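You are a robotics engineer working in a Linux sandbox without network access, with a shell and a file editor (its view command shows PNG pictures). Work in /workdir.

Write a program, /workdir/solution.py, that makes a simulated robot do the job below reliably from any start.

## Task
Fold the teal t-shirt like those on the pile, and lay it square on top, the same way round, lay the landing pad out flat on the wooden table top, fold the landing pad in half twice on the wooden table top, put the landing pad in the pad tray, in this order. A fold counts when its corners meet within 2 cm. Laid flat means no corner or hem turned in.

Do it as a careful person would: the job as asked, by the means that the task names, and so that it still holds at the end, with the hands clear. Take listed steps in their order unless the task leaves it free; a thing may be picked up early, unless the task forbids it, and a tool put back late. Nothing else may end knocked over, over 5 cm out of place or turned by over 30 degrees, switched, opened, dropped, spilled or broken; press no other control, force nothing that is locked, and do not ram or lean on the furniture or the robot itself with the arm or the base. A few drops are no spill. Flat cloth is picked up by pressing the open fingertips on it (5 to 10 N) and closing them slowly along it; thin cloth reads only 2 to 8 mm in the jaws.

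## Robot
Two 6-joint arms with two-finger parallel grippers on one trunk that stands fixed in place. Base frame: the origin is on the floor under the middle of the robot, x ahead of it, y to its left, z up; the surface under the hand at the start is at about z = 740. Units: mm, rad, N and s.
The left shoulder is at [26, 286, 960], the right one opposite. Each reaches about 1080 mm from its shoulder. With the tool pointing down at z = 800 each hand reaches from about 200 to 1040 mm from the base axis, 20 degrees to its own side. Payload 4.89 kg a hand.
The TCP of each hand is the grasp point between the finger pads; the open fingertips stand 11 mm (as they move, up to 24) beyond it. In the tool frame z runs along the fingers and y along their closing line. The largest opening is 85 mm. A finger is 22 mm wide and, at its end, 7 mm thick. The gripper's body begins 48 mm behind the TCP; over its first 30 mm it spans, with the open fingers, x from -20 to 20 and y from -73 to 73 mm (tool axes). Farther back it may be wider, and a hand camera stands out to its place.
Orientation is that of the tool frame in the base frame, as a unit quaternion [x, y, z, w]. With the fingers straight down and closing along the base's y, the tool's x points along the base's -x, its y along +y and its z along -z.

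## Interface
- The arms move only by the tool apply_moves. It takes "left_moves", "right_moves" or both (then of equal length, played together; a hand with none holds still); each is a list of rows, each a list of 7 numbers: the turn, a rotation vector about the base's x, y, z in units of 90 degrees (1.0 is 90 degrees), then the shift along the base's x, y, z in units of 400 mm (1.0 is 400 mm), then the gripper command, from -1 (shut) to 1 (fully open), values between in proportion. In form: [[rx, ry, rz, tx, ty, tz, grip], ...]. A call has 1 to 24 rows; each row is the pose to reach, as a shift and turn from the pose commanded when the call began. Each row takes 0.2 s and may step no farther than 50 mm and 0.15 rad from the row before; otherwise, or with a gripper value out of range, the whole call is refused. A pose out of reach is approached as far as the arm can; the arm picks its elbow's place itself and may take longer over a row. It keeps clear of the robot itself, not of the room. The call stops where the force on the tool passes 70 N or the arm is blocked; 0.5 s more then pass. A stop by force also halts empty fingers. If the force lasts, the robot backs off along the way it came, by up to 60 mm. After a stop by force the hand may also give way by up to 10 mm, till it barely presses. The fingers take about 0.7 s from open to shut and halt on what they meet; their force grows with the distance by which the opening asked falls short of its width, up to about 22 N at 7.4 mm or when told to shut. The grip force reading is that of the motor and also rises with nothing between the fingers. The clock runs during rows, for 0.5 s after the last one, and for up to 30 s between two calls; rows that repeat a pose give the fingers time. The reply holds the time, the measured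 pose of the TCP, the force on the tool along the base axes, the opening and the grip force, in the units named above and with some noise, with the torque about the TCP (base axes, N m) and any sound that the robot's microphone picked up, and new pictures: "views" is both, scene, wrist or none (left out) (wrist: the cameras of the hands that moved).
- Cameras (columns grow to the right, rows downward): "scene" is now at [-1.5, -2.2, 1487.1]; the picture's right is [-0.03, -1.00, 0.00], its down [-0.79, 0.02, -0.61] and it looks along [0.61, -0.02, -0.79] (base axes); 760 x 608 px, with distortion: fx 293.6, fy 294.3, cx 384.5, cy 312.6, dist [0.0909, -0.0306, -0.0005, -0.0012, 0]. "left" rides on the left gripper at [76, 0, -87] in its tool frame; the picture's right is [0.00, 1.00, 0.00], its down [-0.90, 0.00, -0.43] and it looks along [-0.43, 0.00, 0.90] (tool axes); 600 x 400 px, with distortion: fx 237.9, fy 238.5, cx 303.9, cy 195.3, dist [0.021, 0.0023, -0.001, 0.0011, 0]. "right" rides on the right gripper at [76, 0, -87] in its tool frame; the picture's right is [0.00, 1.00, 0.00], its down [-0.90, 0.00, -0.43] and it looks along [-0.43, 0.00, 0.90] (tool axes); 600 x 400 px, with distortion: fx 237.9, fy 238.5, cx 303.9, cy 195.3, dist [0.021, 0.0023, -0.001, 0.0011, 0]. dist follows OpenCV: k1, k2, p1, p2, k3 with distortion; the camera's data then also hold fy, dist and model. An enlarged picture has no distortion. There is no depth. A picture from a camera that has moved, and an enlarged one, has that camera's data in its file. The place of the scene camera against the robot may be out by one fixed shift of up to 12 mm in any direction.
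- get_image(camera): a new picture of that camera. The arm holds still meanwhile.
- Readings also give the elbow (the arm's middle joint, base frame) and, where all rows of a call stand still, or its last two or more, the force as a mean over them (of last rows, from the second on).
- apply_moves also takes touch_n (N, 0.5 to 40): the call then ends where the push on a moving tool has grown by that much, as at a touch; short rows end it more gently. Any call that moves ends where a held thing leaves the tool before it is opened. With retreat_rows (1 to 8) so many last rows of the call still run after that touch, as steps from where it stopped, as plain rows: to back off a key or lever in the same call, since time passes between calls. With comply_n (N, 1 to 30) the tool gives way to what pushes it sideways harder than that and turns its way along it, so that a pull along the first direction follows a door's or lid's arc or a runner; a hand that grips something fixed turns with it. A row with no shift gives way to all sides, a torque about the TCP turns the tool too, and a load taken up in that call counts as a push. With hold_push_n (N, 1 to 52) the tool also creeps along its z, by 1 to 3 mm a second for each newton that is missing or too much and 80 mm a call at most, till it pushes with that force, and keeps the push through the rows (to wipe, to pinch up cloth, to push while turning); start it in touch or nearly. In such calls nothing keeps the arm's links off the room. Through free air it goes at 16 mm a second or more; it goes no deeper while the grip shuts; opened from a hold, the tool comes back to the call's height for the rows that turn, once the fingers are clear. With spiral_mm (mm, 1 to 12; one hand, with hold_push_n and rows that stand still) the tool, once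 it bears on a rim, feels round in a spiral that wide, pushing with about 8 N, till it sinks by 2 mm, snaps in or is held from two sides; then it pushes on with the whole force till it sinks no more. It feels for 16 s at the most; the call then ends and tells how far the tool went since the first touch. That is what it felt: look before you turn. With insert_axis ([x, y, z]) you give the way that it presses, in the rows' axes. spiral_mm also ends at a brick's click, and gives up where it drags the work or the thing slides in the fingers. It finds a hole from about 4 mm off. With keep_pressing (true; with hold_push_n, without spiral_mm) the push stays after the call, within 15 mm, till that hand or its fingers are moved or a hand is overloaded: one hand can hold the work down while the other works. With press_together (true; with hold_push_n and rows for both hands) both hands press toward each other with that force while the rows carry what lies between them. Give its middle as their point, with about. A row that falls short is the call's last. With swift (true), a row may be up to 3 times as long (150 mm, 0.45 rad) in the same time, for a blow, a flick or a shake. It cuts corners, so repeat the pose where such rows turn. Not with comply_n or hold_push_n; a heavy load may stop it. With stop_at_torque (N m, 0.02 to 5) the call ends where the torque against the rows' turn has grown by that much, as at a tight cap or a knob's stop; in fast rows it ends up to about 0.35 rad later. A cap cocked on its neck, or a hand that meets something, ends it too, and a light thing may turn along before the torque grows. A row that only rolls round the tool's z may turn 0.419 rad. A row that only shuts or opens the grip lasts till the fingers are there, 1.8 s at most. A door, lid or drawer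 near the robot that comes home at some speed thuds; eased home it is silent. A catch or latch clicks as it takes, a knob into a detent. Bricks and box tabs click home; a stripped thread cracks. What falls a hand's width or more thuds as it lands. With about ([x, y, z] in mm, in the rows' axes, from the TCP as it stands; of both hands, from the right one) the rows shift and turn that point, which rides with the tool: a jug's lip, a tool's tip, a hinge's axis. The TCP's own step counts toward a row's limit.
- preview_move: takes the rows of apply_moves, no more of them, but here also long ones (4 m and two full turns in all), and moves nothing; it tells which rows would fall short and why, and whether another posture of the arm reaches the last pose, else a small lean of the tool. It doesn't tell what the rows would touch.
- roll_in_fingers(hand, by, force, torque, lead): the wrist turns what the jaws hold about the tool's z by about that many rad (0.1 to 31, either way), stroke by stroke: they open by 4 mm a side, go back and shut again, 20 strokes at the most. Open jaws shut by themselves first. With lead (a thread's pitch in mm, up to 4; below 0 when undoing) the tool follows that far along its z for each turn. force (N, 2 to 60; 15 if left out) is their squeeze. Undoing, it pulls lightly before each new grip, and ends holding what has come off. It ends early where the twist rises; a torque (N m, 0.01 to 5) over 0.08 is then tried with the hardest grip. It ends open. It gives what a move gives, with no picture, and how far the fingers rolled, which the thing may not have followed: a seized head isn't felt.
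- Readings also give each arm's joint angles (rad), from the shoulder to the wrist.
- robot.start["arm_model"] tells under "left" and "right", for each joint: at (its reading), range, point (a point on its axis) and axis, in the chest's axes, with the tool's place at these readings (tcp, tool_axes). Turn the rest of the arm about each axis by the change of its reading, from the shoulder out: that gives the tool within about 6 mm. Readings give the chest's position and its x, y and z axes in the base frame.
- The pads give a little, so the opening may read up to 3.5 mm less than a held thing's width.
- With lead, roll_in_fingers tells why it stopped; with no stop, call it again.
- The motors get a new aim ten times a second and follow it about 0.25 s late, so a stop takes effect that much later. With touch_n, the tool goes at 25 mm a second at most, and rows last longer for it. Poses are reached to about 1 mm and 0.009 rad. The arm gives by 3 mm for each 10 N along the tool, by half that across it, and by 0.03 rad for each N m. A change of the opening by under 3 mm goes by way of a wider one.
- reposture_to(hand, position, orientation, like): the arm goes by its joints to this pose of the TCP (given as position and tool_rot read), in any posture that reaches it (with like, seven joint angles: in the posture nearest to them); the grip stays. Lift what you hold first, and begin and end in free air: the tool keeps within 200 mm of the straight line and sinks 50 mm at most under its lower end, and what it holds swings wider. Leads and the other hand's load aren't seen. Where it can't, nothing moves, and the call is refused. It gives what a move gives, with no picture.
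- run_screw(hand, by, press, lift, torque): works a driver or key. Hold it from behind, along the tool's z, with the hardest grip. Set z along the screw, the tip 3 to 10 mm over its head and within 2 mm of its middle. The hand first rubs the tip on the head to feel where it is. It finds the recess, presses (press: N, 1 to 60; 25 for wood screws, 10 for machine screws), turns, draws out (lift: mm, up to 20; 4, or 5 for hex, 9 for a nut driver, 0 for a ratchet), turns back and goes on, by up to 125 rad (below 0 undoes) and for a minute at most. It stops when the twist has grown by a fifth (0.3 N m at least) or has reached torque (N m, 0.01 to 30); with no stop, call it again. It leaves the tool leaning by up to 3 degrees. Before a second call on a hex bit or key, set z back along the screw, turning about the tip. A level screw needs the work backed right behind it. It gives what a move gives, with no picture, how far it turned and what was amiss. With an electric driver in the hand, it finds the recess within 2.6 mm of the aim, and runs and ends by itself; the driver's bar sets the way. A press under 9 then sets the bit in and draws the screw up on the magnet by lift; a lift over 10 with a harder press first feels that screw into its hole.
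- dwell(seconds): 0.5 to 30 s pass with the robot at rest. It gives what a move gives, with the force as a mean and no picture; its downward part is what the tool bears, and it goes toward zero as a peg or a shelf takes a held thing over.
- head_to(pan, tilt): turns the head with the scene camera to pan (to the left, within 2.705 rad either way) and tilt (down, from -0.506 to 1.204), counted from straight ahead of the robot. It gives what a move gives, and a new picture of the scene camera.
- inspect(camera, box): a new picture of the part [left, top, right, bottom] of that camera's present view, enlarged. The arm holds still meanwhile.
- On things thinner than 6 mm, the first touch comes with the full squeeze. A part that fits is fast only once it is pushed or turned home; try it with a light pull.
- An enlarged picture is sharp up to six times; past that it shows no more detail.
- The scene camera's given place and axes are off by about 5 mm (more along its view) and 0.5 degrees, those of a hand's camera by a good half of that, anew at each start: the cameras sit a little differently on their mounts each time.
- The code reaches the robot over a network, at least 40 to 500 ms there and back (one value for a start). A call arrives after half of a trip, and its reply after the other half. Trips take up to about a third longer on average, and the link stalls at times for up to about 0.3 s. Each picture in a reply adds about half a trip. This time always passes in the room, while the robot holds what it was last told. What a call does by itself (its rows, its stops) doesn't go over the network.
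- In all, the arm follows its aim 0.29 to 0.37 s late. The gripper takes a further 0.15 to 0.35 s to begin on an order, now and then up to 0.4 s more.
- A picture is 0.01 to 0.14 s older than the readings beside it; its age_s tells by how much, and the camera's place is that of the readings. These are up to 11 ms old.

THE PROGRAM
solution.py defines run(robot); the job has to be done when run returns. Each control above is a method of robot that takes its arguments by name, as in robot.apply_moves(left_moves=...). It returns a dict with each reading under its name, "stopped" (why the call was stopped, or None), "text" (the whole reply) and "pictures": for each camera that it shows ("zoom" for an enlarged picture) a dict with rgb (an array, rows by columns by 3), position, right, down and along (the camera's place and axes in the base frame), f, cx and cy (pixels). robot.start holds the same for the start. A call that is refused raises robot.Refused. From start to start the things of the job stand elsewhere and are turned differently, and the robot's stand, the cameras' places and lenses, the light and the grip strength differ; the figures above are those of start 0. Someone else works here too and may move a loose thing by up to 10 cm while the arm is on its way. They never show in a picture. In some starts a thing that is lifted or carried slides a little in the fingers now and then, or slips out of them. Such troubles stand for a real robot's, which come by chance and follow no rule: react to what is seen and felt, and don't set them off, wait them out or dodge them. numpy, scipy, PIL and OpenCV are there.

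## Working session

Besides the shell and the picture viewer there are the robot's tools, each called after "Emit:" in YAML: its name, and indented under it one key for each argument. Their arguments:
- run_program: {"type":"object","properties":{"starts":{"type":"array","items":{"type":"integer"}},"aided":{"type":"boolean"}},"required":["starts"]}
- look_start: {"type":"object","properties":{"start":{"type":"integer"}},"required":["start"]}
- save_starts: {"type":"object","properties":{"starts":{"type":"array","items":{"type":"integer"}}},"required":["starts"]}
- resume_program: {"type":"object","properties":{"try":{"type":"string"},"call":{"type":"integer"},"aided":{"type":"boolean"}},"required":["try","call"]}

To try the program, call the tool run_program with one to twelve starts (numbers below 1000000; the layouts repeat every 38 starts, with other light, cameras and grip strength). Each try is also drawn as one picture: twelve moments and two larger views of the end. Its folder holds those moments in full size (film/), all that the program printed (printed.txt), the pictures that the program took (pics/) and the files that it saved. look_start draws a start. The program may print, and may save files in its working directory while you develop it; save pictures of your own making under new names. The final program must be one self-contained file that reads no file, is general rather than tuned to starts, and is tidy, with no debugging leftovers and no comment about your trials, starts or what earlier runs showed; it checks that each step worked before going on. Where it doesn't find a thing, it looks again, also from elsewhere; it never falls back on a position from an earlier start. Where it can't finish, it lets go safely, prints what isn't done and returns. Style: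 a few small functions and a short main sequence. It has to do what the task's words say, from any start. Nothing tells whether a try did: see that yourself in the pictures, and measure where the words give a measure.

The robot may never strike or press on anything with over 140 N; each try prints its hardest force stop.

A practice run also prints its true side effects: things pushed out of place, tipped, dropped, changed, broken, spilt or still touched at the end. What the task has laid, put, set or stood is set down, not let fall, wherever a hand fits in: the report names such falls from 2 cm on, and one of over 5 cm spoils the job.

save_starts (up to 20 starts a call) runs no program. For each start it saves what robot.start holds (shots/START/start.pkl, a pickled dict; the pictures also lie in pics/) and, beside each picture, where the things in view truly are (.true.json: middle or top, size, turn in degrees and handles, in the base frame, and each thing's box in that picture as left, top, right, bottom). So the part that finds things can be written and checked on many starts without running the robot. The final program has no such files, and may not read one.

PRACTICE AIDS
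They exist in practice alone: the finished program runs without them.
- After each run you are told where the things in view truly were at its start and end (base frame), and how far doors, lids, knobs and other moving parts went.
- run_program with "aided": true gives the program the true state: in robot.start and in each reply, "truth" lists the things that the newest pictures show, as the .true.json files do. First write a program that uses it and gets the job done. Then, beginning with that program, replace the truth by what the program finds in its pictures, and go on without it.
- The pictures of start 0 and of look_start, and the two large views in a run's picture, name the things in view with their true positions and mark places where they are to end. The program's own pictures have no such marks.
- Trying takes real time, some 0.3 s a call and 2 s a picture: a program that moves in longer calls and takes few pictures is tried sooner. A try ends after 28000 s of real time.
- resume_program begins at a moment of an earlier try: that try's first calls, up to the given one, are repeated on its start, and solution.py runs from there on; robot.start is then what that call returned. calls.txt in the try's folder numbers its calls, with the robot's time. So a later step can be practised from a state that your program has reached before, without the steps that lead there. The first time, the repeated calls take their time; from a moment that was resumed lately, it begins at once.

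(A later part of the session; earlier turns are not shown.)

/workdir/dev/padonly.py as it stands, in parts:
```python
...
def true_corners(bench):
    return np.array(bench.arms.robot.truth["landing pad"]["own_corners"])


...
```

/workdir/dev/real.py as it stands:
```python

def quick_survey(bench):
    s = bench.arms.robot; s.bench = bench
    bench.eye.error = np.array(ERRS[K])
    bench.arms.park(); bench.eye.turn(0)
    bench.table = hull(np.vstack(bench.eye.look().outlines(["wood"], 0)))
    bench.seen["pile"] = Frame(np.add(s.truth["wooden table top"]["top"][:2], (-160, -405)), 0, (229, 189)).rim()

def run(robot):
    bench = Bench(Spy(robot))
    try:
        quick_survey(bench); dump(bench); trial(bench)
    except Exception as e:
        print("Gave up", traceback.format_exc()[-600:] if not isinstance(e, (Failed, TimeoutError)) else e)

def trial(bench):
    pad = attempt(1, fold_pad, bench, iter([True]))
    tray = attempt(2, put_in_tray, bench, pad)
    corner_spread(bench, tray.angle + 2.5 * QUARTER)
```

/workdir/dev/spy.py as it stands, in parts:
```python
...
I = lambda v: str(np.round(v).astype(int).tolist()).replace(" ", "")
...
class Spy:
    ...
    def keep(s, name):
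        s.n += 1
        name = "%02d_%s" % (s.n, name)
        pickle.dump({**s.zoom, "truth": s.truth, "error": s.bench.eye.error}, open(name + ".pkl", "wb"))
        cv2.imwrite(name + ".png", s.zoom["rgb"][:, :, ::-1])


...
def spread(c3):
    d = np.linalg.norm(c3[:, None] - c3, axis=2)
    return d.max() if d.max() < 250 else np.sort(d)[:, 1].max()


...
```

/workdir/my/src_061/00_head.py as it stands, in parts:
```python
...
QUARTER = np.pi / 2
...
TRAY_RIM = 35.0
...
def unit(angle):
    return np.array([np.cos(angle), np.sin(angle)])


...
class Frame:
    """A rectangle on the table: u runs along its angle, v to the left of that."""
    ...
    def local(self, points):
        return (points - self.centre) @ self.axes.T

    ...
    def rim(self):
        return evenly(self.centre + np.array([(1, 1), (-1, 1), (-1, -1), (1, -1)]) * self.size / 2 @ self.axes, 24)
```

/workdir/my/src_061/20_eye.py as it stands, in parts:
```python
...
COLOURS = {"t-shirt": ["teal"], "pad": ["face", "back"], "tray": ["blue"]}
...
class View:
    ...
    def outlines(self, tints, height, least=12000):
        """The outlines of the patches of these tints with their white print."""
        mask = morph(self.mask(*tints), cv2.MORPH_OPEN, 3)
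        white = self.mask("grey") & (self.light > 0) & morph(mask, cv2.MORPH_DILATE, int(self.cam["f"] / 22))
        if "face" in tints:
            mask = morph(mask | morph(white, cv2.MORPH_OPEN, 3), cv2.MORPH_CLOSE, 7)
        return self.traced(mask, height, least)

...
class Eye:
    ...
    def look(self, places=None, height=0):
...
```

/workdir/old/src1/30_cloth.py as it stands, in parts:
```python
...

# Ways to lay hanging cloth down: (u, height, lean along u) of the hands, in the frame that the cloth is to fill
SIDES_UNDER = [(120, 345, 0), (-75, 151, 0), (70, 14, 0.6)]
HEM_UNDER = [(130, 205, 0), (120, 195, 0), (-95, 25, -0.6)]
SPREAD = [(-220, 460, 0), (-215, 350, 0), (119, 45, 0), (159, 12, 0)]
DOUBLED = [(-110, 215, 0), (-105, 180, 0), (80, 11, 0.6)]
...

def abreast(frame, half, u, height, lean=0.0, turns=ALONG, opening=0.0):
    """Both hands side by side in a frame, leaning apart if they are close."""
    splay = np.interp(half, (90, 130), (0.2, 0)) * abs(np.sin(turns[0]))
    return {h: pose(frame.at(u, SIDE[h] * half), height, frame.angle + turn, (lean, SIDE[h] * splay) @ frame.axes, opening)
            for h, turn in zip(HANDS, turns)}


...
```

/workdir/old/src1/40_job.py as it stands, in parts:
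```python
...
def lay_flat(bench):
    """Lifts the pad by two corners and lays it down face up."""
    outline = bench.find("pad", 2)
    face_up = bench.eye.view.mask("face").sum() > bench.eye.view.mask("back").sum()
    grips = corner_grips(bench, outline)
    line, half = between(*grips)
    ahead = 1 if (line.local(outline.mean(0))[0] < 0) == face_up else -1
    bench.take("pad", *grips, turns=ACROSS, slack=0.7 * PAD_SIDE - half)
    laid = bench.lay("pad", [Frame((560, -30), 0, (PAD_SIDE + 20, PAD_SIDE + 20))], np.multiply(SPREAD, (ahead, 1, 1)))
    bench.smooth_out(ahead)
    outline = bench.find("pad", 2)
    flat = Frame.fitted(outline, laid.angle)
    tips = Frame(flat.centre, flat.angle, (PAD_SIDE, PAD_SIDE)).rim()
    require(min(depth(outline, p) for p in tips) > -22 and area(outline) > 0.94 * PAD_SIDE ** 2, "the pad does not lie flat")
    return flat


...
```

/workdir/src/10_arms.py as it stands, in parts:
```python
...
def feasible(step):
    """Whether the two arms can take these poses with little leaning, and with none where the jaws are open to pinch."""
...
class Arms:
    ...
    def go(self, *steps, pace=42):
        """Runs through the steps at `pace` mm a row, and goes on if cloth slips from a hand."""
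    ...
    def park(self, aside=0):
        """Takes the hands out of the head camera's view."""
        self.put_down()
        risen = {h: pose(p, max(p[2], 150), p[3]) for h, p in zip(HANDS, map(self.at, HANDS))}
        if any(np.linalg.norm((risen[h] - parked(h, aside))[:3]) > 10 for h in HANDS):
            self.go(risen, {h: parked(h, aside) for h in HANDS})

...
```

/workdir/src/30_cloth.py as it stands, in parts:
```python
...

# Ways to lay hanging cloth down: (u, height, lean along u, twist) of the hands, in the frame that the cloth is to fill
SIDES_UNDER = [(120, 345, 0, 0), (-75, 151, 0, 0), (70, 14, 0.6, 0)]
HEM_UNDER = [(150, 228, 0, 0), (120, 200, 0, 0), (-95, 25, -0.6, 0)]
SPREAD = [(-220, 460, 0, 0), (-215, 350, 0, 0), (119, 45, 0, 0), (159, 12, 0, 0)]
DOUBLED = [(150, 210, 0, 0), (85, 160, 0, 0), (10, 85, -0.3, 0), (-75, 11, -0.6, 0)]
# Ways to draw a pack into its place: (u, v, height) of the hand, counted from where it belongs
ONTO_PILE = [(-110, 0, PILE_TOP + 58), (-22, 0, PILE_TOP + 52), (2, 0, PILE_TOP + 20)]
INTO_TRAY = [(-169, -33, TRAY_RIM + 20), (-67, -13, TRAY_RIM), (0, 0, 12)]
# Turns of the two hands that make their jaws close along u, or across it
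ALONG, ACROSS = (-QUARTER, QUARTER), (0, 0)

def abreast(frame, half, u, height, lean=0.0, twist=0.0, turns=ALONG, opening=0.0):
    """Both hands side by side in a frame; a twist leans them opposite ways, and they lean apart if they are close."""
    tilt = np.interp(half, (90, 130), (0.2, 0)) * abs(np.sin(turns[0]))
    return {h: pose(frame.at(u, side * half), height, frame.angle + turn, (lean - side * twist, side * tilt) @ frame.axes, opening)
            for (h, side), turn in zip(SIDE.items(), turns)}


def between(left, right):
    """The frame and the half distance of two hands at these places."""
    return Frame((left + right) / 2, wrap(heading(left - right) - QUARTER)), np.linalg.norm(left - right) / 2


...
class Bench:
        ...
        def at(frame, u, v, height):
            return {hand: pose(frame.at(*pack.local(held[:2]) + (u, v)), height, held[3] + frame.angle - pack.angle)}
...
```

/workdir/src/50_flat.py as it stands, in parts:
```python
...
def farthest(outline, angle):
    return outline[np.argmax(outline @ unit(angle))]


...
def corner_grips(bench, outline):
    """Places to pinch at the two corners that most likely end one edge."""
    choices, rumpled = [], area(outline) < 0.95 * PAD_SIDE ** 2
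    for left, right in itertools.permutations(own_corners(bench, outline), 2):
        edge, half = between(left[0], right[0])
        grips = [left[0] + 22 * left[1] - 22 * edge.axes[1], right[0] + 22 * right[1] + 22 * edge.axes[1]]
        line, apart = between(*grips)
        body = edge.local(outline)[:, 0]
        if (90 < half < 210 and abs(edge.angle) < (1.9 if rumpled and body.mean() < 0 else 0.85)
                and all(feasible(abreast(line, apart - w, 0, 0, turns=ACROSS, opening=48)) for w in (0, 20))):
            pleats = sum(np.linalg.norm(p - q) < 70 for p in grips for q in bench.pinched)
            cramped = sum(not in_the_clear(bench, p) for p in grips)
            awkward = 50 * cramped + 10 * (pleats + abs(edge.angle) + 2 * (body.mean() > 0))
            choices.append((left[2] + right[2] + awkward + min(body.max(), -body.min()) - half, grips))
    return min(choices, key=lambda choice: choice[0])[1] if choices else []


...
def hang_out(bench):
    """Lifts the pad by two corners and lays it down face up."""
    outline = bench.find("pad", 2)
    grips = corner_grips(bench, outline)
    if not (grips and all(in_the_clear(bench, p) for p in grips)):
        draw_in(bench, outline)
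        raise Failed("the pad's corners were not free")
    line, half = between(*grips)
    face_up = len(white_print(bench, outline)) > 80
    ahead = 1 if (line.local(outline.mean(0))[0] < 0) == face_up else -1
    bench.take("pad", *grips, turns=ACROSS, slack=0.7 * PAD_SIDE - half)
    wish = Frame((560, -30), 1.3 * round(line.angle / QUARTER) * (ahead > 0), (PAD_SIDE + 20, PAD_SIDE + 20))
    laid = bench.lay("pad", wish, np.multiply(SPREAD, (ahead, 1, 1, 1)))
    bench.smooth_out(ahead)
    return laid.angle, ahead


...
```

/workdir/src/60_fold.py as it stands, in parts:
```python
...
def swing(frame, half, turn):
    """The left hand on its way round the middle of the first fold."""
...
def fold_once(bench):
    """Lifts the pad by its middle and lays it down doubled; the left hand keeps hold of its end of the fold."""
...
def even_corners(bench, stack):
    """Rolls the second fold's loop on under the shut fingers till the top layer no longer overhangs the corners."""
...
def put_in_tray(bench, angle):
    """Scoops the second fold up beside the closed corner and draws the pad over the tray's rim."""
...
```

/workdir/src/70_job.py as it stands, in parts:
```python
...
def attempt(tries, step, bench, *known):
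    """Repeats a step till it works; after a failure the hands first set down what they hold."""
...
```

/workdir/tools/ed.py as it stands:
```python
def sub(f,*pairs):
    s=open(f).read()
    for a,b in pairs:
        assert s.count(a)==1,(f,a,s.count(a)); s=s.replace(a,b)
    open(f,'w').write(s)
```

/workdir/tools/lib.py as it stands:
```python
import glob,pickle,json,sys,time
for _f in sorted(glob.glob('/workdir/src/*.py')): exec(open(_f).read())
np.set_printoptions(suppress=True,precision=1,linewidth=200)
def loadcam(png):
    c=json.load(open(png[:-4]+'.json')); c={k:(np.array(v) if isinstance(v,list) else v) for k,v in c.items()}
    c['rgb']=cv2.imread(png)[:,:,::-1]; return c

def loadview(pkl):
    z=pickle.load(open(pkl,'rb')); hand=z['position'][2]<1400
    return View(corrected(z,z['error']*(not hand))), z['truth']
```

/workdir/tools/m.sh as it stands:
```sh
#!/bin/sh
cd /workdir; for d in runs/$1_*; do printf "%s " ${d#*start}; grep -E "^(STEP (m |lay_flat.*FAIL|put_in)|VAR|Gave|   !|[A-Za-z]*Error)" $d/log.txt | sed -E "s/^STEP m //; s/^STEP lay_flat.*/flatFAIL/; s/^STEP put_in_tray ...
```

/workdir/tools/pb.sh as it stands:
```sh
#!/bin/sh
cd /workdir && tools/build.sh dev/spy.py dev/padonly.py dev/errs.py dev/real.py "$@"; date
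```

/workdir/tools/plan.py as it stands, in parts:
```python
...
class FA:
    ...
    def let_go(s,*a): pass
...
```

Emit:
run_program:
  starts: [76,78,79,80,116,117,118,140,89,92,98,114]
  aided: true

```text
start 76: the program ran to its end; ended at 266 s after 137 calls; force stops 1, the hardest at 70 N; side effects: none; picture: runs/063_start76/film.png
truly, at the start (base frame, mm): teal t-shirt middle [606.0, -300.0, 742.0], its own corners (two of the hem, then the upper outer ends) [[375.0, -133.0, 742.0], [375.0, -466.0, 742.0], [721.0, -552.0, 743.0], [721.0, -47.0, 743.0]], the middle of its top edge [809.0, -300.0, 742.0], 100% lying open; landing pad middle [520.0, 118.0, 741.0], its own corners [[302.0, 285.0, 731.0], [355.0, -93.0, 741.0], [729.0, -44.0, 744.0], [675.0, 334.0, 741.0]], 100% lying open; wooden table top top [705.0, -300.0, 740.0], turned -90.0 degrees; pad tray top [910.0, 336.0, 744.0], turned -171.0 degrees
truly, at the end (base frame, mm): teal t-shirt middle [544.0, -929.0, 779.0], its own corners (two of the hem, then the upper outer ends) [[475.0, -914.0, 742.0], [484.0, -969.0, 742.0], [544.0, -986.0, 741.0], [521.0, -898.0, 741.0]], the middle of its top edge [639.0, -957.0, 743.0], 17% lying open; landing pad middle [927.0, 331.0, 751.0], its own corners [[856.0, 221.0, 750.0], [862.0, 229.0, 745.0], [855.0, 231.0, 745.0], [855.0, 232.0, 747.0]], 26% lying open; wooden table top top [705.0, -300.0, 740.0], turned -90.0 degrees; pad tray top [910.0, 336.0, 744.0], turned -171.0 degrees; folded teal t-shirt middle [545.0, -704.0, 771.0], turned -89.0 degrees; folded teal t-shirt middle [555.0, -700.0, 750.0], turned -91.0 degrees

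start 78: the program ran to its end; ended at 252 s after 107 calls; force stops 0; side effects: none; picture: runs/063_start78/film.png
truly, at the start (base frame, mm): teal t-shirt middle [506.0, -150.0, 742.0], its own corners (two of the hem, then the upper outer ends) [[275.0, 17.0, 742.0], [275.0, -317.0, 742.0], [621.0, -402.0, 743.0], [621.0, 102.0, 743.0]], the middle of its top edge [709.0, -150.0, 742.0], 100% lying open; landing pad middle [399.0, 246.0, 740.0], its own corners [[210.0, 445.0, 731.0], [207.0, 63.0, 728.0], [581.0, 54.0, 747.0], [586.0, 435.0, 741.0]], 100% lying open; wooden table top top [605.0, -150.0, 740.0], turned -90.0 degrees; pad tray top [803.0, 288.0, 744.0], turned -163.0 degrees; pad tray middle [803.0, 288.0, 757.0], turned -163.0 degrees; folded teal t-shirt middle [445.0, -555.0, 771.0], turned -89.0 degrees; folded teal t-shirt middle [455.0, -551.0, 750.0], turned -91.0 degrees
truly, at the end (base frame, mm): teal t-shirt middle [450.0, -780.0, 774.0], its own corners (two of the hem, then the upper outer ends) [[386.0, -756.0, 742.0], [379.0, -821.0, 745.0], [464.0, -835.0, 741.0], [424.0, -736.0, 741.0]], the middle of its top edge [546.0, -783.0, 742.0], 19% lying open; landing pad middle [818.0, 288.0, 750.0], its own corners [[757.0, 171.0, 750.0], [768.0, 176.0, 745.0], [762.0, 177.0, 746.0], [758.0, 180.0, 748.0]], 26% lying open; wooden table top top [605.0, -150.0, 740.0], turned -90.0 degrees; pad tray top [803.0, 288.0, 744.0], turned -163.0 degrees; folded teal t-shirt middle [445.0, -555.0, 771.0], turned -89.0 degrees; folded teal t-shirt middle [455.0, -551.0, 750.0], turned -91.0 degrees

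start 79: the program ran to its end; ended at 203 s after 93 calls; force stops 0; side effects: none; picture: runs/063_start79/film.png
truly, at the start (base frame, mm): teal t-shirt middle [606.0, -150.0, 742.0], its own corners (two of the hem, then the upper outer ends) [[375.0, 17.0, 742.0], [375.0, -316.0, 742.0], [721.0, -402.0, 743.0], [721.0, 102.0, 743.0]], the middle of its top edge [809.0, -150.0, 742.0], 100% lying open; landing pad middle [483.0, 261.0, 739.0], its own corners [[313.0, 435.0, 686.0], [313.0, 56.0, 731.0], [686.0, 92.0, 748.0], [644.0, 471.0, 741.0]], 100% lying open; wooden table top top [705.0, -150.0, 740.0], turned -90.0 degrees; pad tray top [868.0, 253.0, 744.0], turned 1.0 degrees; pad tray middle [868.0, 253.0, 757.0], turned 1.0 degrees; folded teal t-shirt middle [545.0, -555.0, 771.0], turned -89.0 degrees; folded teal t-shirt middle [555.0, -551.0, 750.0], turned -91.0 degrees
truly, at the end (base frame, mm): teal t-shirt middle [547.0, -790.0, 777.0], its own corners (two of the hem, then the upper outer ends) [[477.0, -757.0, 741.0], [461.0, -834.0, 742.0], [555.0, -862.0, 741.0], [542.0, -757.0, 741.0]], the middle of its top edge [562.0, -732.0, 743.0], 18% lying open; landing pad middle [891.0, 252.0, 749.0], its own corners [[803.0, 149.0, 750.0], [812.0, 163.0, 745.0], [797.0, 169.0, 746.0], [798.0, 168.0, 748.0]], 27% lying open; wooden table top top [705.0, -150.0, 740.0], turned -90.0 degrees; pad tray top [868.0, 253.0, 744.0], turned 0.0 degrees; folded teal t-shirt middle [545.0, -555.0, 771.0], turned -89.0 degrees; folded teal t-shirt middle [555.0, -551.0, 750.0], turned -91.0 degrees

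start 80: the program ran to its end; ended at 226 s after 111 calls; force stops 0; side effects: none; picture: runs/063_start80/film.png
truly, at the start (base frame, mm): teal t-shirt middle [606.0, -300.0, 742.0], its own corners (two of the hem, then the upper outer ends) [[375.0, -133.0, 742.0], [375.0, -466.0, 742.0], [721.0, -552.0, 743.0], [721.0, -47.0, 742.0]], the middle of its top edge [809.0, -300.0, 742.0], 100% lying open; landing pad middle [531.0, 105.0, 741.0], its own corners [[324.0, 289.0, 741.0], [350.0, -92.0, 741.0], [727.0, -72.0, 746.0], [702.0, 308.0, 741.0]], 100% lying open; wooden table top top [705.0, -300.0, 740.0], turned -90.0 degrees; pad tray top [895.0, 173.0, 744.0], turned -64.0 degrees; pad tray middle [895.0, 173.0, 757.0], turned -64.0 degrees; folded teal t-shirt middle [545.0, -704.0, 771.0], turned -89.0 degrees; folded teal t-shirt middle [555.0, -700.0, 750.0], turned -91.0 degrees
truly, at the end (base frame, mm): teal t-shirt middle [541.0, -929.0, 774.0], its own corners (two of the hem, then the upper outer ends) [[472.0, -948.0, 741.0], [499.0, -1008.0, 742.0], [534.0, -995.0, 741.0], [566.0, -865.0, 741.0]], the middle of its top edge [563.0, -1000.0, 745.0], 19% lying open; landing pad middle [908.0, 176.0, 750.0], its own corners [[850.0, 61.0, 750.0], [861.0, 69.0, 745.0], [847.0, 71.0, 746.0], [850.0, 61.0, 748.0]], 27% lying open; wooden table top top [705.0, -300.0, 740.0], turned -90.0 degrees; pad tray top [895.0, 173.0, 744.0], turned -64.0 degrees; folded teal t-shirt middle [545.0, -704.0, 771.0], turned -89.0 degrees; folded teal t-shirt middle [555.0, -700.0, 750.0], turned -91.0 degrees

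start 116: the program ran to its end; ended at 207 s after 93 calls; force stops 0; side effects: none; picture: runs/063_start116/film.png
truly, at the start (base frame, mm): teal t-shirt middle [506.0, -150.0, 742.0], its own corners (two of the hem, then the upper outer ends) [[275.0, 17.0, 742.0], [275.0, -317.0, 742.0], [621.0, -402.0, 743.0], [621.0, 102.0, 743.0]], the middle of its top edge [709.0, -150.0, 742.0], 100% lying open; landing pad middle [399.0, 246.0, 740.0], its own corners [[210.0, 445.0, 731.0], [207.0, 63.0, 728.0], [581.0, 54.0, 747.0], [586.0, 435.0, 741.0]], 100% lying open; wooden table top top [605.0, -150.0, 740.0], turned -90.0 degrees; pad tray top [803.0, 288.0, 744.0], turned -163.0 degrees; pad tray middle [803.0, 288.0, 757.0], turned -163.0 degrees
truly, at the end (base frame, mm): teal t-shirt middle [445.0, -786.0, 777.0], its own corners (two of the hem, then the upper outer ends) [[408.0, -697.0, 742.0], [373.0, -803.0, 742.0], [456.0, -884.0, 741.0], [450.0, -707.0, 741.0]], the middle of its top edge [509.0, -735.0, 746.0], 20% lying open; landing pad middle [824.0, 286.0, 749.0], its own corners [[768.0, 169.0, 750.0], [770.0, 171.0, 745.0], [766.0, 175.0, 746.0], [765.0, 178.0, 748.0]], 27% lying open; wooden table top top [605.0, -150.0, 740.0], turned -90.0 degrees; pad tray top [803.0, 288.0, 744.0], turned -163.0 degrees; folded teal t-shirt middle [445.0, -555.0, 771.0], turned -89.0 degrees; folded teal t-shirt middle [455.0, -551.0, 750.0], turned -91.0 degrees

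start 117: the program ran to its end; ended at 215 s after 111 calls; force stops 0; side effects: none; picture: runs/063_start117/film.png
truly, at the start (base frame, mm): teal t-shirt middle [606.0, -150.0, 742.0], its own corners (two of the hem, then the upper outer ends) [[375.0, 17.0, 742.0], [375.0, -316.0, 742.0], [721.0, -402.0, 743.0], [721.0, 102.0, 743.0]], the middle of its top edge [809.0, -150.0, 742.0], 100% lying open; landing pad middle [483.0, 261.0, 739.0], its own corners [[313.0, 435.0, 686.0], [313.0, 56.0, 731.0], [686.0, 92.0, 748.0], [644.0, 471.0, 741.0]], 100% lying open; wooden table top top [705.0, -150.0, 740.0], turned -90.0 degrees; pad tray top [868.0, 253.0, 744.0], turned 1.0 degrees; pad tray middle [868.0, 253.0, 757.0], turned 1.0 degrees; folded teal t-shirt middle [545.0, -555.0, 771.0], turned -89.0 degrees; folded teal t-shirt middle [555.0, -551.0, 750.0], turned -91.0 degrees
truly, at the end (base frame, mm): teal t-shirt middle [551.0, -769.0, 771.0], its own corners (two of the hem, then the upper outer ends) [[504.0, -803.0, 741.0], [490.0, -851.0, 742.0], [540.0, -833.0, 741.0], [517.0, -733.0, 741.0]], the middle of its top edge [611.0, -844.0, 750.0], 21% lying open; landing pad middle [877.0, 253.0, 749.0], its own corners [[779.0, 156.0, 748.0], [794.0, 173.0, 745.0], [781.0, 177.0, 745.0], [779.0, 170.0, 746.0]], 27% lying open; wooden table top top [705.0, -150.0, 740.0], turned -90.0 degrees; pad tray top [868.0, 253.0, 744.0], turned 0.0 degrees; folded teal t-shirt middle [545.0, -555.0, 771.0], turned -89.0 degrees; folded teal t-shirt middle [555.0, -551.0, 750.0], turned -91.0 degrees

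start 118: the program ran to its end; ended at 209 s after 115 calls; force stops 0; side effects: none; picture: runs/063_start118/film.png
truly, at the start (base frame, mm): teal t-shirt middle [606.0, -300.0, 742.0], its own corners (two of the hem, then the upper outer ends) [[375.0, -133.0, 742.0], [375.0, -467.0, 742.0], [721.0, -552.0, 743.0], [721.0, -48.0, 742.0]], the middle of its top edge [809.0, -300.0, 742.0], 100% lying open; landing pad middle [531.0, 105.0, 741.0], its own corners [[324.0, 289.0, 741.0], [350.0, -92.0, 741.0], [727.0, -73.0, 746.0], [702.0, 308.0, 741.0]], 100% lying open; wooden table top top [705.0, -300.0, 740.0], turned -90.0 degrees; pad tray top [895.0, 173.0, 744.0], turned -64.0 degrees; pad tray middle [895.0, 173.0, 757.0], turned -64.0 degrees
truly, at the end (base frame, mm): teal t-shirt middle [551.0, -940.0, 777.0], its own corners (two of the hem, then the upper outer ends) [[487.0, -931.0, 741.0], [450.0, -1010.0, 742.0], [573.0, -1037.0, 741.0], [529.0, -906.0, 741.0]], the middle of its top edge [567.0, -881.0, 742.0], 20% lying open; landing pad middle [905.0, 173.0, 749.0], its own corners [[844.0, 46.0, 748.0], [866.0, 64.0, 745.0], [852.0, 65.0, 746.0], [850.0, 61.0, 747.0]], 27% lying open; wooden table top top [705.0, -300.0, 740.0], turned -90.0 degrees; pad tray top [895.0, 173.0, 744.0], turned -64.0 degrees; folded teal t-shirt middle [545.0, -705.0, 771.0], turned -89.0 degrees; folded teal t-shirt middle [555.0, -701.0, 750.0], turned -91.0 degrees

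start 140: the program ran to its end; ended at 188 s after 99 calls; force stops 0; side effects: none; picture: runs/063_start140/film.png
truly, at the start (base frame, mm): teal t-shirt middle [656.0, -150.0, 742.0], its own corners (two of the hem, then the upper outer ends) [[425.0, 17.0, 742.0], [425.0, -316.0, 742.0], [771.0, -402.0, 743.0], [771.0, 102.0, 743.0]], the middle of its top edge [859.0, -150.0, 742.0], 100% lying open; landing pad middle [526.0, 272.0, 737.0], its own corners [[388.0, 513.0, 741.0], [364.0, 145.0, 656.0], [652.0, 39.0, 741.0], [752.0, 408.0, 741.0]], 98% lying open; wooden table top top [755.0, -150.0, 740.0], turned -90.0 degrees; pad tray top [966.0, 351.0, 744.0], turned 84.0 degrees; pad tray middle [966.0, 351.0, 757.0], turned 84.0 degrees
truly, at the end (base frame, mm): teal t-shirt middle [592.0, -783.0, 775.0], its own corners (two of the hem, then the upper outer ends) [[541.0, -790.0, 742.0], [492.0, -844.0, 742.0], [597.0, -874.0, 741.0], [573.0, -751.0, 741.0]], the middle of its top edge [610.0, -736.0, 743.0], 19% lying open; landing pad middle [984.0, 354.0, 750.0], its own corners [[875.0, 279.0, 751.0], [889.0, 278.0, 745.0], [880.0, 284.0, 746.0], [882.0, 284.0, 748.0]], 25% lying open; wooden table top top [755.0, -150.0, 740.0], turned -90.0 degrees; pad tray top [966.0, 351.0, 744.0], turned 84.0 degrees; folded teal t-shirt middle [595.0, -555.0, 771.0], turned -89.0 degrees; folded teal t-shirt middle [605.0, -551.0, 750.0], turned -91.0 degrees

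start 89: the program ran to its end; ended at 205 s after 100 calls; force stops 0; side effects: none; picture: runs/063_start89/film.png
truly, at the start (base frame, mm): teal t-shirt middle [656.0, -150.0, 742.0], its own corners (two of the hem, then the upper outer ends) [[425.0, 17.0, 742.0], [425.0, -316.0, 742.0], [771.0, -402.0, 743.0], [771.0, 102.0, 743.0]], the middle of its top edge [859.0, -150.0, 742.0], 100% lying open; landing pad middle [537.0, 264.0, 739.0], its own corners [[363.0, 434.0, 687.0], [367.0, 57.0, 738.0], [742.0, 98.0, 748.0], [695.0, 477.0, 741.0]], 100% lying open; wooden table top top [755.0, -150.0, 740.0], turned -90.0 degrees; pad tray top [918.0, 357.0, 744.0], turned -106.0 degrees; folded teal t-shirt middle [595.0, -555.0, 771.0], turned -89.0 degrees; folded teal t-shirt middle [605.0, -551.0, 750.0], turned -91.0 degrees
truly, at the end (base frame, mm): teal t-shirt middle [597.0, -785.0, 771.0], its own corners (two of the hem, then the upper outer ends) [[526.0, -751.0, 741.0], [552.0, -805.0, 741.0], [594.0, -818.0, 741.0], [574.0, -672.0, 741.0]], the middle of its top edge [679.0, -827.0, 742.0], 20% lying open; landing pad middle [933.0, 345.0, 749.0], its own corners [[822.0, 269.0, 749.0], [839.0, 274.0, 745.0], [824.0, 284.0, 745.0], [821.0, 291.0, 746.0]], 26% lying open; wooden table top top [755.0, -150.0, 740.0], turned -90.0 degrees; pad tray top [918.0, 357.0, 744.0], turned -106.0 degrees; folded teal t-shirt middle [595.0, -555.0, 771.0], turned -89.0 degrees; folded teal t-shirt middle [605.0, -551.0, 750.0], turned -91.0 degrees

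start 92: the program ran to its end; ended at 236 s after 123 calls; force stops 0; side effects: none; picture: runs/063_start92/film.png
truly, at the start (base frame, mm): teal t-shirt middle [606.0, -200.0, 742.0], its own corners (two of the hem, then the upper outer ends) [[375.0, -33.0, 742.0], [375.0, -366.0, 742.0], [721.0, -452.0, 743.0], [721.0, 52.0, 743.0]], the middle of its top edge [809.0, -200.0, 742.0], 100% lying open; landing pad middle [511.0, 218.0, 741.0], its own corners [[309.0, 405.0, 733.0], [327.0, 24.0, 741.0], [705.0, 38.0, 751.0], [685.0, 418.0, 741.0]], 100% lying open; wooden table top top [705.0, -200.0, 740.0], turned -90.0 degrees; pad tray top [870.0, 402.0, 744.0], turned 13.0 degrees
truly, at the end (base frame, mm): teal t-shirt middle [547.0, -840.0, 773.0], its own corners (two of the hem, then the upper outer ends) [[477.0, -812.0, 741.0], [465.0, -924.0, 742.0], [546.0, -897.0, 741.0], [550.0, -788.0, 741.0]], the middle of its top edge [586.0, -898.0, 742.0], 20% lying open; landing pad middle [871.0, 404.0, 749.0], its own corners [[798.0, 292.0, 748.0], [791.0, 313.0, 745.0], [786.0, 316.0, 746.0], [785.0, 311.0, 747.0]], 28% lying open; wooden table top top [705.0, -200.0, 740.0], turned -90.0 degrees; pad tray top [870.0, 402.0, 744.0], turned 13.0 degrees; folded teal t-shirt middle [545.0, -605.0, 771.0], turned -89.0 degrees; folded teal t-shirt middle [555.0, -601.0, 750.0], turned -91.0 degrees

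start 98: the program ran to its end; ended at 205 s after 110 calls; force stops 0; side effects: none; picture: runs/063_start98/film.png
truly, at the start (base frame, mm): teal t-shirt middle [656.0, -250.0, 742.0], its own corners (two of the hem, then the upper outer ends) [[425.0, -83.0, 742.0], [425.0, -416.0, 742.0], [771.0, -502.0, 743.0], [771.0, 3.0, 743.0]], the middle of its top edge [859.0, -250.0, 742.0], 100% lying open; landing pad middle [545.0, 165.0, 739.0], its own corners [[396.0, 399.0, 741.0], [366.0, 26.0, 683.0], [683.0, -58.0, 753.0], [764.0, 313.0, 741.0]], 100% lying open; wooden table top top [755.0, -250.0, 740.0], turned -90.0 degrees; pad tray top [905.0, 350.0, 744.0], turned 34.0 degrees; pad tray middle [905.0, 350.0, 757.0], turned 34.0 degrees; folded teal t-shirt middle [595.0, -654.0, 771.0], turned -89.0 degrees; folded teal t-shirt middle [605.0, -650.0, 750.0], turned -91.0 degrees
truly, at the end (base frame, mm): teal t-shirt middle [592.0, -855.0, 765.0], its own corners (two of the hem, then the upper outer ends) [[527.0, -874.0, 742.0], [546.0, -925.0, 742.0], [582.0, -952.0, 741.0], [582.0, -843.0, 741.0]], the middle of its top edge [649.0, -809.0, 741.0], 23% lying open; landing pad middle [921.0, 354.0, 749.0], its own corners [[883.0, 229.0, 751.0], [890.0, 232.0, 745.0], [880.0, 236.0, 746.0], [877.0, 241.0, 748.0]], 27% lying open; wooden table top top [755.0, -250.0, 740.0], turned -90.0 degrees; pad tray top [905.0, 350.0, 744.0], turned 34.0 degrees; folded teal t-shirt middle [595.0, -654.0, 771.0], turned -89.0 degrees; folded teal t-shirt middle [605.0, -650.0, 750.0], turned -91.0 degrees

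start 114: the program ran to its end; ended at 253 s after 115 calls; force stops 0; side effects: none; picture: runs/063_start114/film.png
truly, at the start (base frame, mm): teal t-shirt middle [606.0, -300.0, 742.0], its own corners (two of the hem, then the upper outer ends) [[375.0, -133.0, 742.0], [375.0, -466.0, 742.0], [721.0, -552.0, 743.0], [721.0, -47.0, 743.0]], the middle of its top edge [809.0, -300.0, 742.0], 100% lying open; landing pad middle [520.0, 118.0, 741.0], its own corners [[302.0, 285.0, 731.0], [355.0, -93.0, 741.0], [729.0, -44.0, 744.0], [675.0, 334.0, 741.0]], 100% lying open; wooden table top top [705.0, -300.0, 740.0], turned -90.0 degrees; pad tray top [910.0, 336.0, 744.0], turned -171.0 degrees; folded teal t-shirt middle [545.0, -704.0, 771.0], turned -89.0 degrees
truly, at the end (base frame, mm): teal t-shirt middle [545.0, -927.0, 775.0], its own corners (two of the hem, then the upper outer ends) [[465.0, -896.0, 742.0], [480.0, -995.0, 742.0], [539.0, -992.0, 741.0], [530.0, -885.0, 741.0]], the middle of its top edge [624.0, -975.0, 742.0], 19% lying open; landing pad middle [919.0, 341.0, 750.0], its own corners [[839.0, 224.0, 745.0], [846.0, 253.0, 745.0], [838.0, 256.0, 745.0], [838.0, 251.0, 747.0]], 28% lying open; wooden table top top [705.0, -300.0, 740.0], turned -90.0 degrees; pad tray top [910.0, 336.0, 744.0], turned -171.0 degrees; folded teal t-shirt middle [545.0, -704.0, 771.0], turned -89.0 degrees; folded teal t-shirt middle [555.0, -700.0, 750.0], turned -91.0 degrees
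```

```bash
cd /workdir && tools/m.sh 063
```

```text
114 0.4 (158,45,12) 45;r (-9,0 -1,-5 -23,-6) 24 c1[5,1] z39;e[-3,3];r (-9,1 -4,-3 -30,-4) 30 c1[6,1] z38;e[-3,4];r (-9,1 -4,-5 -37,-3) 37 c1[6,1] z38;e[-2,3];r (-9,1 -6,-6 -46,-3) 46 c1[6,1] z39;e[-2,4];r (-9,1 -8,-6 -51,-4) 51 c1[6,1] z42;e[-3,4];t (-9,1 -8,-6 -52,-3) 52 c1[6,1] z41;t (-9,1 -8,-6 -44,-5) 44 c1[6,1] z38;t (-9,1 -8,-7 -42,-6) 43 c1[6,1] z38;t (-9,1 -8,-6 -40,-7) 41 c1[6,1] z38;TRAY (-7,4 -8,-1 -12,-28) max 32 ok;turn-0.9;
116 0 (150,22,12) 20;r (-9,1 -8,-2 -25,-1) 25 c1[7,-1] z38;e[-1,1];t (-9,1 -8,-2 -25,-1) 25 c1[7,-1] z35;t (-9,1 -8,-2 -12,-10) 16 c1[7,-1] z35;TRAY (-3,5 -3,8 -3,-1) max 10 ok;turn-0.8;
117 0.4 (158,45,12) 20;r (-15,2 -8,-3 -26,-4) 27 c1[9,1] z38;e[-4,5];r (-15,2 -11,-4 -29,-6) 29 c1[9,1] z38;e[-6,7];r (-16,2 -16,-6 -36,-6) 37 c1[9,1] z40;e[-6,8];t (-15,2 -15,-5 -36,-5) 36 c1[9,1] z32;t (-15,2 -15,-5 -35,-5) 35 c1[9,1] z32;t (-14,1 -15,-6 -30,-10) 32 c1[28,-5] z26;t (-14,1 -15,-6 -24,-13) 27 c1[28,-5] z26;TRAY (-13,4 -15,-3 -15,-17) max 23 ok;turn-1.0;
118 0 (150,40,15) 45;r (-10,4 -2,2 -26,2) 26 c1[8,-6] z39;e[0,-1];r (-10,4 -3,2 -28,2) 28 c1[8,-6] z38;e[0,-1];r (-10,4 -5,1 -34,1) 34 c1[8,-6] z39;e[-1,1];r (-10,4 -6,0 -43,1) 43 c1[8,-6] z39;e[-2,3];r (-11,4 -9,0 -51,2) 51 c1[8,-6] z41;e[-3,2];t (-11,4 -9,0 -52,3) 52 c1[8,-6] z40;t (-11,3 -8,-1 -48,0) 48 c1[15,-8] z37;t (-11,3 -8,-1 -27,-11) 29 c1[17,-9] z30;t (-11,3 -8,-1 -27,-11) 29 c1[17,-9] z30;TRAY (-12,7 -16,4 -28,-7) max 29 ok;turn-0.6;
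140 0.4 (150,22,12) 45;r (-14,1 -4,-7 -20,-7) 21 c1[6,3] z52;e[-6,5];r (-14,1 -10,-8 -26,-7) 27 c1[6,3] z50;e[-6,6];r (-14,1 -15,-7 -32,-7) 33 c1[6,3] z50;e[-8,7];t (-14,1 -15,-7 -32,-7) 33 c1[6,3] z47;t (-15,0 -16,-9 -25,-14) 29 c1[20,-2] z46;TRAY (-10,5 -8,5 -14,0) max 15 ok;turn-1.2;
76 0 (150,40,15) 20;flatFAIL;   ! call 48 stopped in row 7 (right hand):the force on the tool passed its limit at 70 N (the readings are from after the stop); the commanded pose i;r (-11,1 -9,-6 -28,-5) 28 c1[6,5] z38;e[-4,5];t (-11,1 -9,-6 -28,-5) 28 c1[6,5] z31;t (-11,1 -10,-7 -18,-11) 21 c1[6,5] z29;t (-11,1 -10,-7 -16,-13) 21 c1[6,5] z29;t (-11,1 -10,-7 -11,-17) 21 c1[6,5] z28;TRAY (-7,3 -6,4 -7,-7) max 11 ok;turn-0.9;
78 0.4 (150,22,12) 20;r (-11,2 -14,1 -30,-2) 30 c1[7,-1] z41;e[-4,4];t (-11,2 -14,0 -30,-2) 30 c1[7,-1] z38;t (-12,1 -15,0 -23,-7) 25 c1[18,-5] z38;t (-12,1 -15,0 -23,-7) 25 c1[18,-5] z38;t (-12,1 -15,0 -23,-8) 25 c1[18,-5] z37;TRAY (-5,3 -8,7 -12,-1) max 13 ok;turn-0.8;
79 0 (158,45,12) 20;r (-13,4 -3,-4 -24,-3) 25 c1[9,-6] z43;e[-3,3];r (-13,4 -11,-1 -34,-1) 34 c1[9,-6] z44;e[-1,1];t (-12,4 -11,-1 -33,-1) 33 c1[9,-6] z40;t (-13,4 -11,-1 -7,-18) 23 c1[11,-6] z35;TRAY (-15,6 -14,5 -9,-14) max 21 ok;turn-1.1;
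80 0.4 (150,40,15) 20;r (-17,8 -3,-9 -25,-6) 26 c1[7,1] z39;e[-10,13];r (-17,8 -9,-7 -31,-4) 31 c1[7,1] z37;e[-9,12];r (-18,7 -15,-7 -37,-4) 38 c1[7,1] z37;e[-9,11];t (-17,8 -15,-7 -38,-4) 38 c1[7,1] z34;t (-17,8 -15,-7 -31,-8) 32 c1[7,1] z33;t (-17,8 -15,-7 -31,-8) 32 c1[7,1] z33;t (-18,6 -15,-8 -31,-10) 33 c1[29,-6] z31;TRAY (-12,8 -13,-2 -13,-2) max 14 ok;turn-0.6;
89 0 (158,45,12) 45;r (-11,3 -17,6 -36,3) 36 c1[8,-3] z38;e[-2,2];t (-11,3 -17,6 -36,3) 36 c1[8,-3] z32;t (-10,2 -17,4 -34,0) 34 c1[30,-8] z31;t (-11,3 -17,4 -12,-14) 20 c1[31,-9] z31;TRAY (-17,6 -22,12 -15,-9) max 25 ok;turn-1.3;
92 0.4 (150,40,15) 45;r (-13,2 3,-10 -21,-8) 24 c1[7,2] z47;e[-6,6];r (-14,1 0,-8 -28,-6) 28 c1[7,2] z48;e[-8,8];r (-14,1 -1,-10 -32,-7) 32 c1[7,2] z48;e[-7,6];r (-14,1 -6,-10 -37,-7) 38 c1[7,2] z50;e[-9,7];r (-13,2 -10,-9 -45,-5) 45 c1[6,1] z52;e[-8,6];t (-14,1 -11,-9 -47,-5) 48 c1[7,2] z45;t (-14,1 -11,-9 -35,-8) 35 c1[7,2] z38;t (-14,1 -11,-8 -9,-22) 24 c1[8,1] z27;t (-14,1 -11,-8 -5,-26) 28 c1[8,1] z29;TRAY (-4,4 -6,-1 2,-22) max 27 ok;turn-0.8;
98 0 (150,22,12) 45;r (-13,5 -8,-3 -29,-2) 30 c1[8,-3] z38;e[-4,4];r (-13,5 -13,0 -37,0) 37 c1[8,-3] z39;e[-3,5];t (-13,5 -13,0 -36,1) 36 c1[8,-3] z34;t (-14,4 -14,-2 -26,-7) 27 c1[16,-6] z26;t (-14,4 -14,-2 -17,-14) 22 c1[16,-6] z25;TRAY (-6,9 -6,15 -7,1) max 16 ok;turn-0.5;
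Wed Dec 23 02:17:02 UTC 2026
```

```bash
cd /workdir; cat > /tmp/p.py <<'E'
exec(open('tools/ed.py').read())
sub('src/30_cloth.py',
('(u, height, lean along u, twist) of','(u, height, lean along u) of'),
('''def abreast(frame, half, u, height, lean=0.0, twist=0.0, turns=ALONG, opening=0.0):
    """Both hands side by side in a frame; a twist leans them opposite ways, and they lean apart if they are close."""''','''def abreast(frame, half, u, height, lean=0.0, turns=ALONG, opening=0.0):
    """Both hands side by side in a frame; they lean apart if they are close."""'''),
('lean - side * twist','lean'),
('''[(120, 345, 0, 0), (-75, 151, 0, 0), (70, 14, 0.6, 0)]''','[(120, 345, 0), (-75, 151, 0), (70, 14, 0.6)]'),
('[(150, 228, 0, 0), (120, 200, 0, 0), (-95, 25, -0.6, 0)]','[(150, 228, 0), (120, 200, 0), (-95, 25, -0.6)]'),
('[(-220, 460, 0, 0), (-215, 350, 0, 0), (119, 45, 0, 0), (159, 12, 0, 0)]','[(-220, 460, 0), (-215, 350, 0), (119, 45, 0), (159, 12, 0)]'),
('[(150, 210, 0, 0), (85, 160, 0, 0), (10, 85, -0.3, 0), (-75, 11, -0.6, 0)]','[(150, 210, 0), (85, 160, 0), (10, 85, -0.3), (-75, 11, -0.6)]'),
('TRAY_RIM + 20), (-67, -13, TRAY_RIM)','TRAY_RIM + 40), (-67, -13, TRAY_RIM + 20)'))
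sub('src/50_flat.py',('(ahead, 1, 1, 1)','(ahead, 1, 1)'))
E
python3 /tmp/p.py
cat >> dev/real.py <<'E'

def m(bench, f, tag, pic=False):
    view = bench.eye.look(Frame(f.at(80, 80), f.angle, (260, 260)).rim(), 10)
    if pic: bench.arms.robot.keep(tag)
    c = true_corners(bench); l = f.local(c[:, :2]); top = bench.arms.robot.truth["landing pad"]["top_z"] - 740
    print("STEP m", tag, I(l[[2, 3, 0]] - l[1]), "%.0f" % spread(c), "z%d" % top)
    return view, l
E
cat > dev/x.py <<'E'

STARTS = [83, 78, 79, 80, 116, 117, 118, 140, 89, 84, 85, 114]
VAR = STARTS.index(K); BUDGET = 260
SEQ = [[(180, 0), (180, -7), (180, -14)], [(182, 0), (182, -8), (182, -16)], [(181, 7), (181, -4), (181, -13)], [(184, 0), (181, -5), (180, -12)]][VAR % 4]
TREAD = (150, 22, 13)

def trial(bench):
    print("VAR", SEQ)
    attempt(3, lay_flat, bench)
    laid = fold_once(bench)
    half = laid.local(bench.arms.at("left")[:2])[1]
    stack = Frame(farthest(bench.eye.look(laid.rim()).outlines(COLOURS["pad"], 3)[0], laid.angle - QUARTER / 2), laid.angle + QUARTER)
    bench.arms.go(*(swing(laid, half, turn) for turn in np.linspace(0, np.pi, 19)[1:]), pace=20)
    for deg, out in SEQ:
        bench.arms.go(swing(laid, half + out, np.radians(deg)), pace=15)
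        view, l = m(bench, stack, "r")
    bench.arms.let_go(26); bench.arms.park()
    view, l = m(bench, stack, "free", True)
    if l[0, 0] - l[1, 0] < -18:
        even_corners(bench, stack); m(bench, stack, "t")
    tray = put_in_tray(bench, stack.angle)
    print("STEP m turn%.1f" % (tray.angle - stack.angle))
E
tools/pb.sh dev/x.py; tools/steps.sh 063 'hang|lay_flat' | grep -A5 "== 76"; python3 tools/mont.py /tmp/m.png 4 460 runs/063_start76/0[12]*.png runs/063_start114/*_r.png runs/063_start140/*_r.png
```

```text
1121 solution.py
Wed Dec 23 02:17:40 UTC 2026
== 76 L0
VAR 0 (150, 40, 15) 20
hang_out size [385,371] sides [345,379,377,357] diag [537,492] turn -0.1 top 15 open 1.00
lay_flat size [385,371] sides [345,379,377,357] diag [537,492] turn -0.1 top 15 open 1.00 FAIL the pad does not lie flat
   ! call 48 stopped in row 7 (right hand): the force on the tool passed its limit at 70 N
hang_out size [382,373] sides [366,379,377,370] diag [535,520] turn -0.0 top 15 open 1.00
```

View /tmp/m.png

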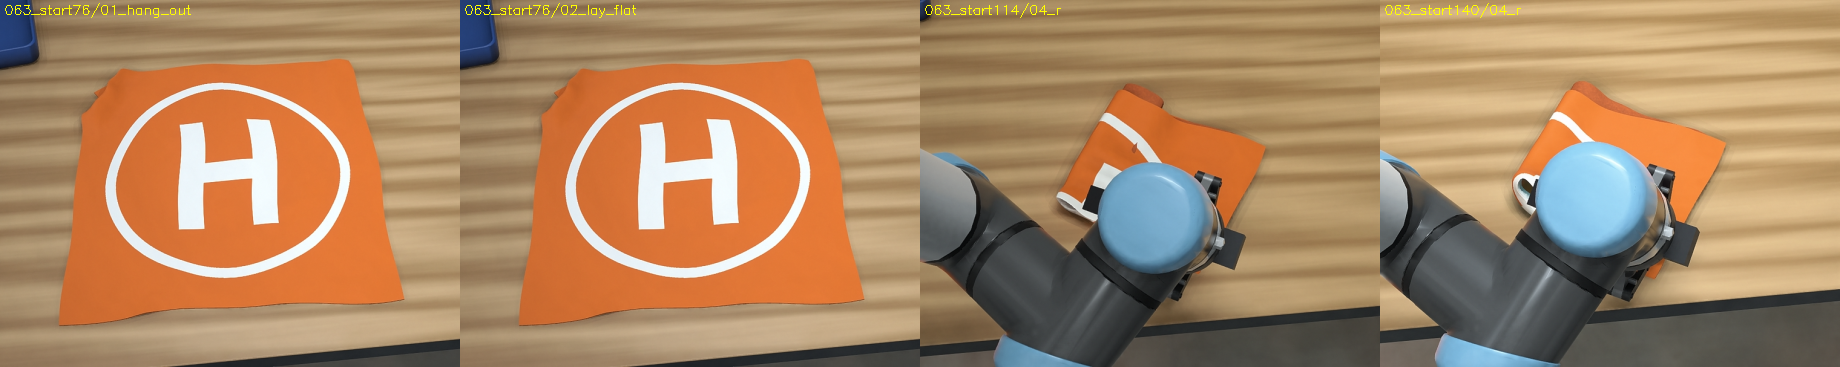

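```bash
cd /workdir && sed -i 's/left\[1\] - 22 \* edge/left[1] - 17 * edge/; s/right\[1\] + 22 \* edge/right[1] + 17 * edge/' src/50_flat.py && tools/pb.sh dev/x.py; python3 - <<'E'
exec(open('/workdir/tools/lib.py').read())
v,t=loadview('/workdir/runs/063_start76/01_hang_out.pkl'); o=v.outlines(COLOURS['pad'],2)[0]
d=[QUARTER/2,-QUARTER/2]; e,h=between(*(farthest(o,a)-17*unit(a) for a in d)); print(h,e.angle,feasible(abreast(e,h,0,3,turns=ACROSS)))
E
```

```text
1121 solution.py
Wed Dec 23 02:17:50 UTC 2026
145.23920214522173 -0.052822548198125485 True
```

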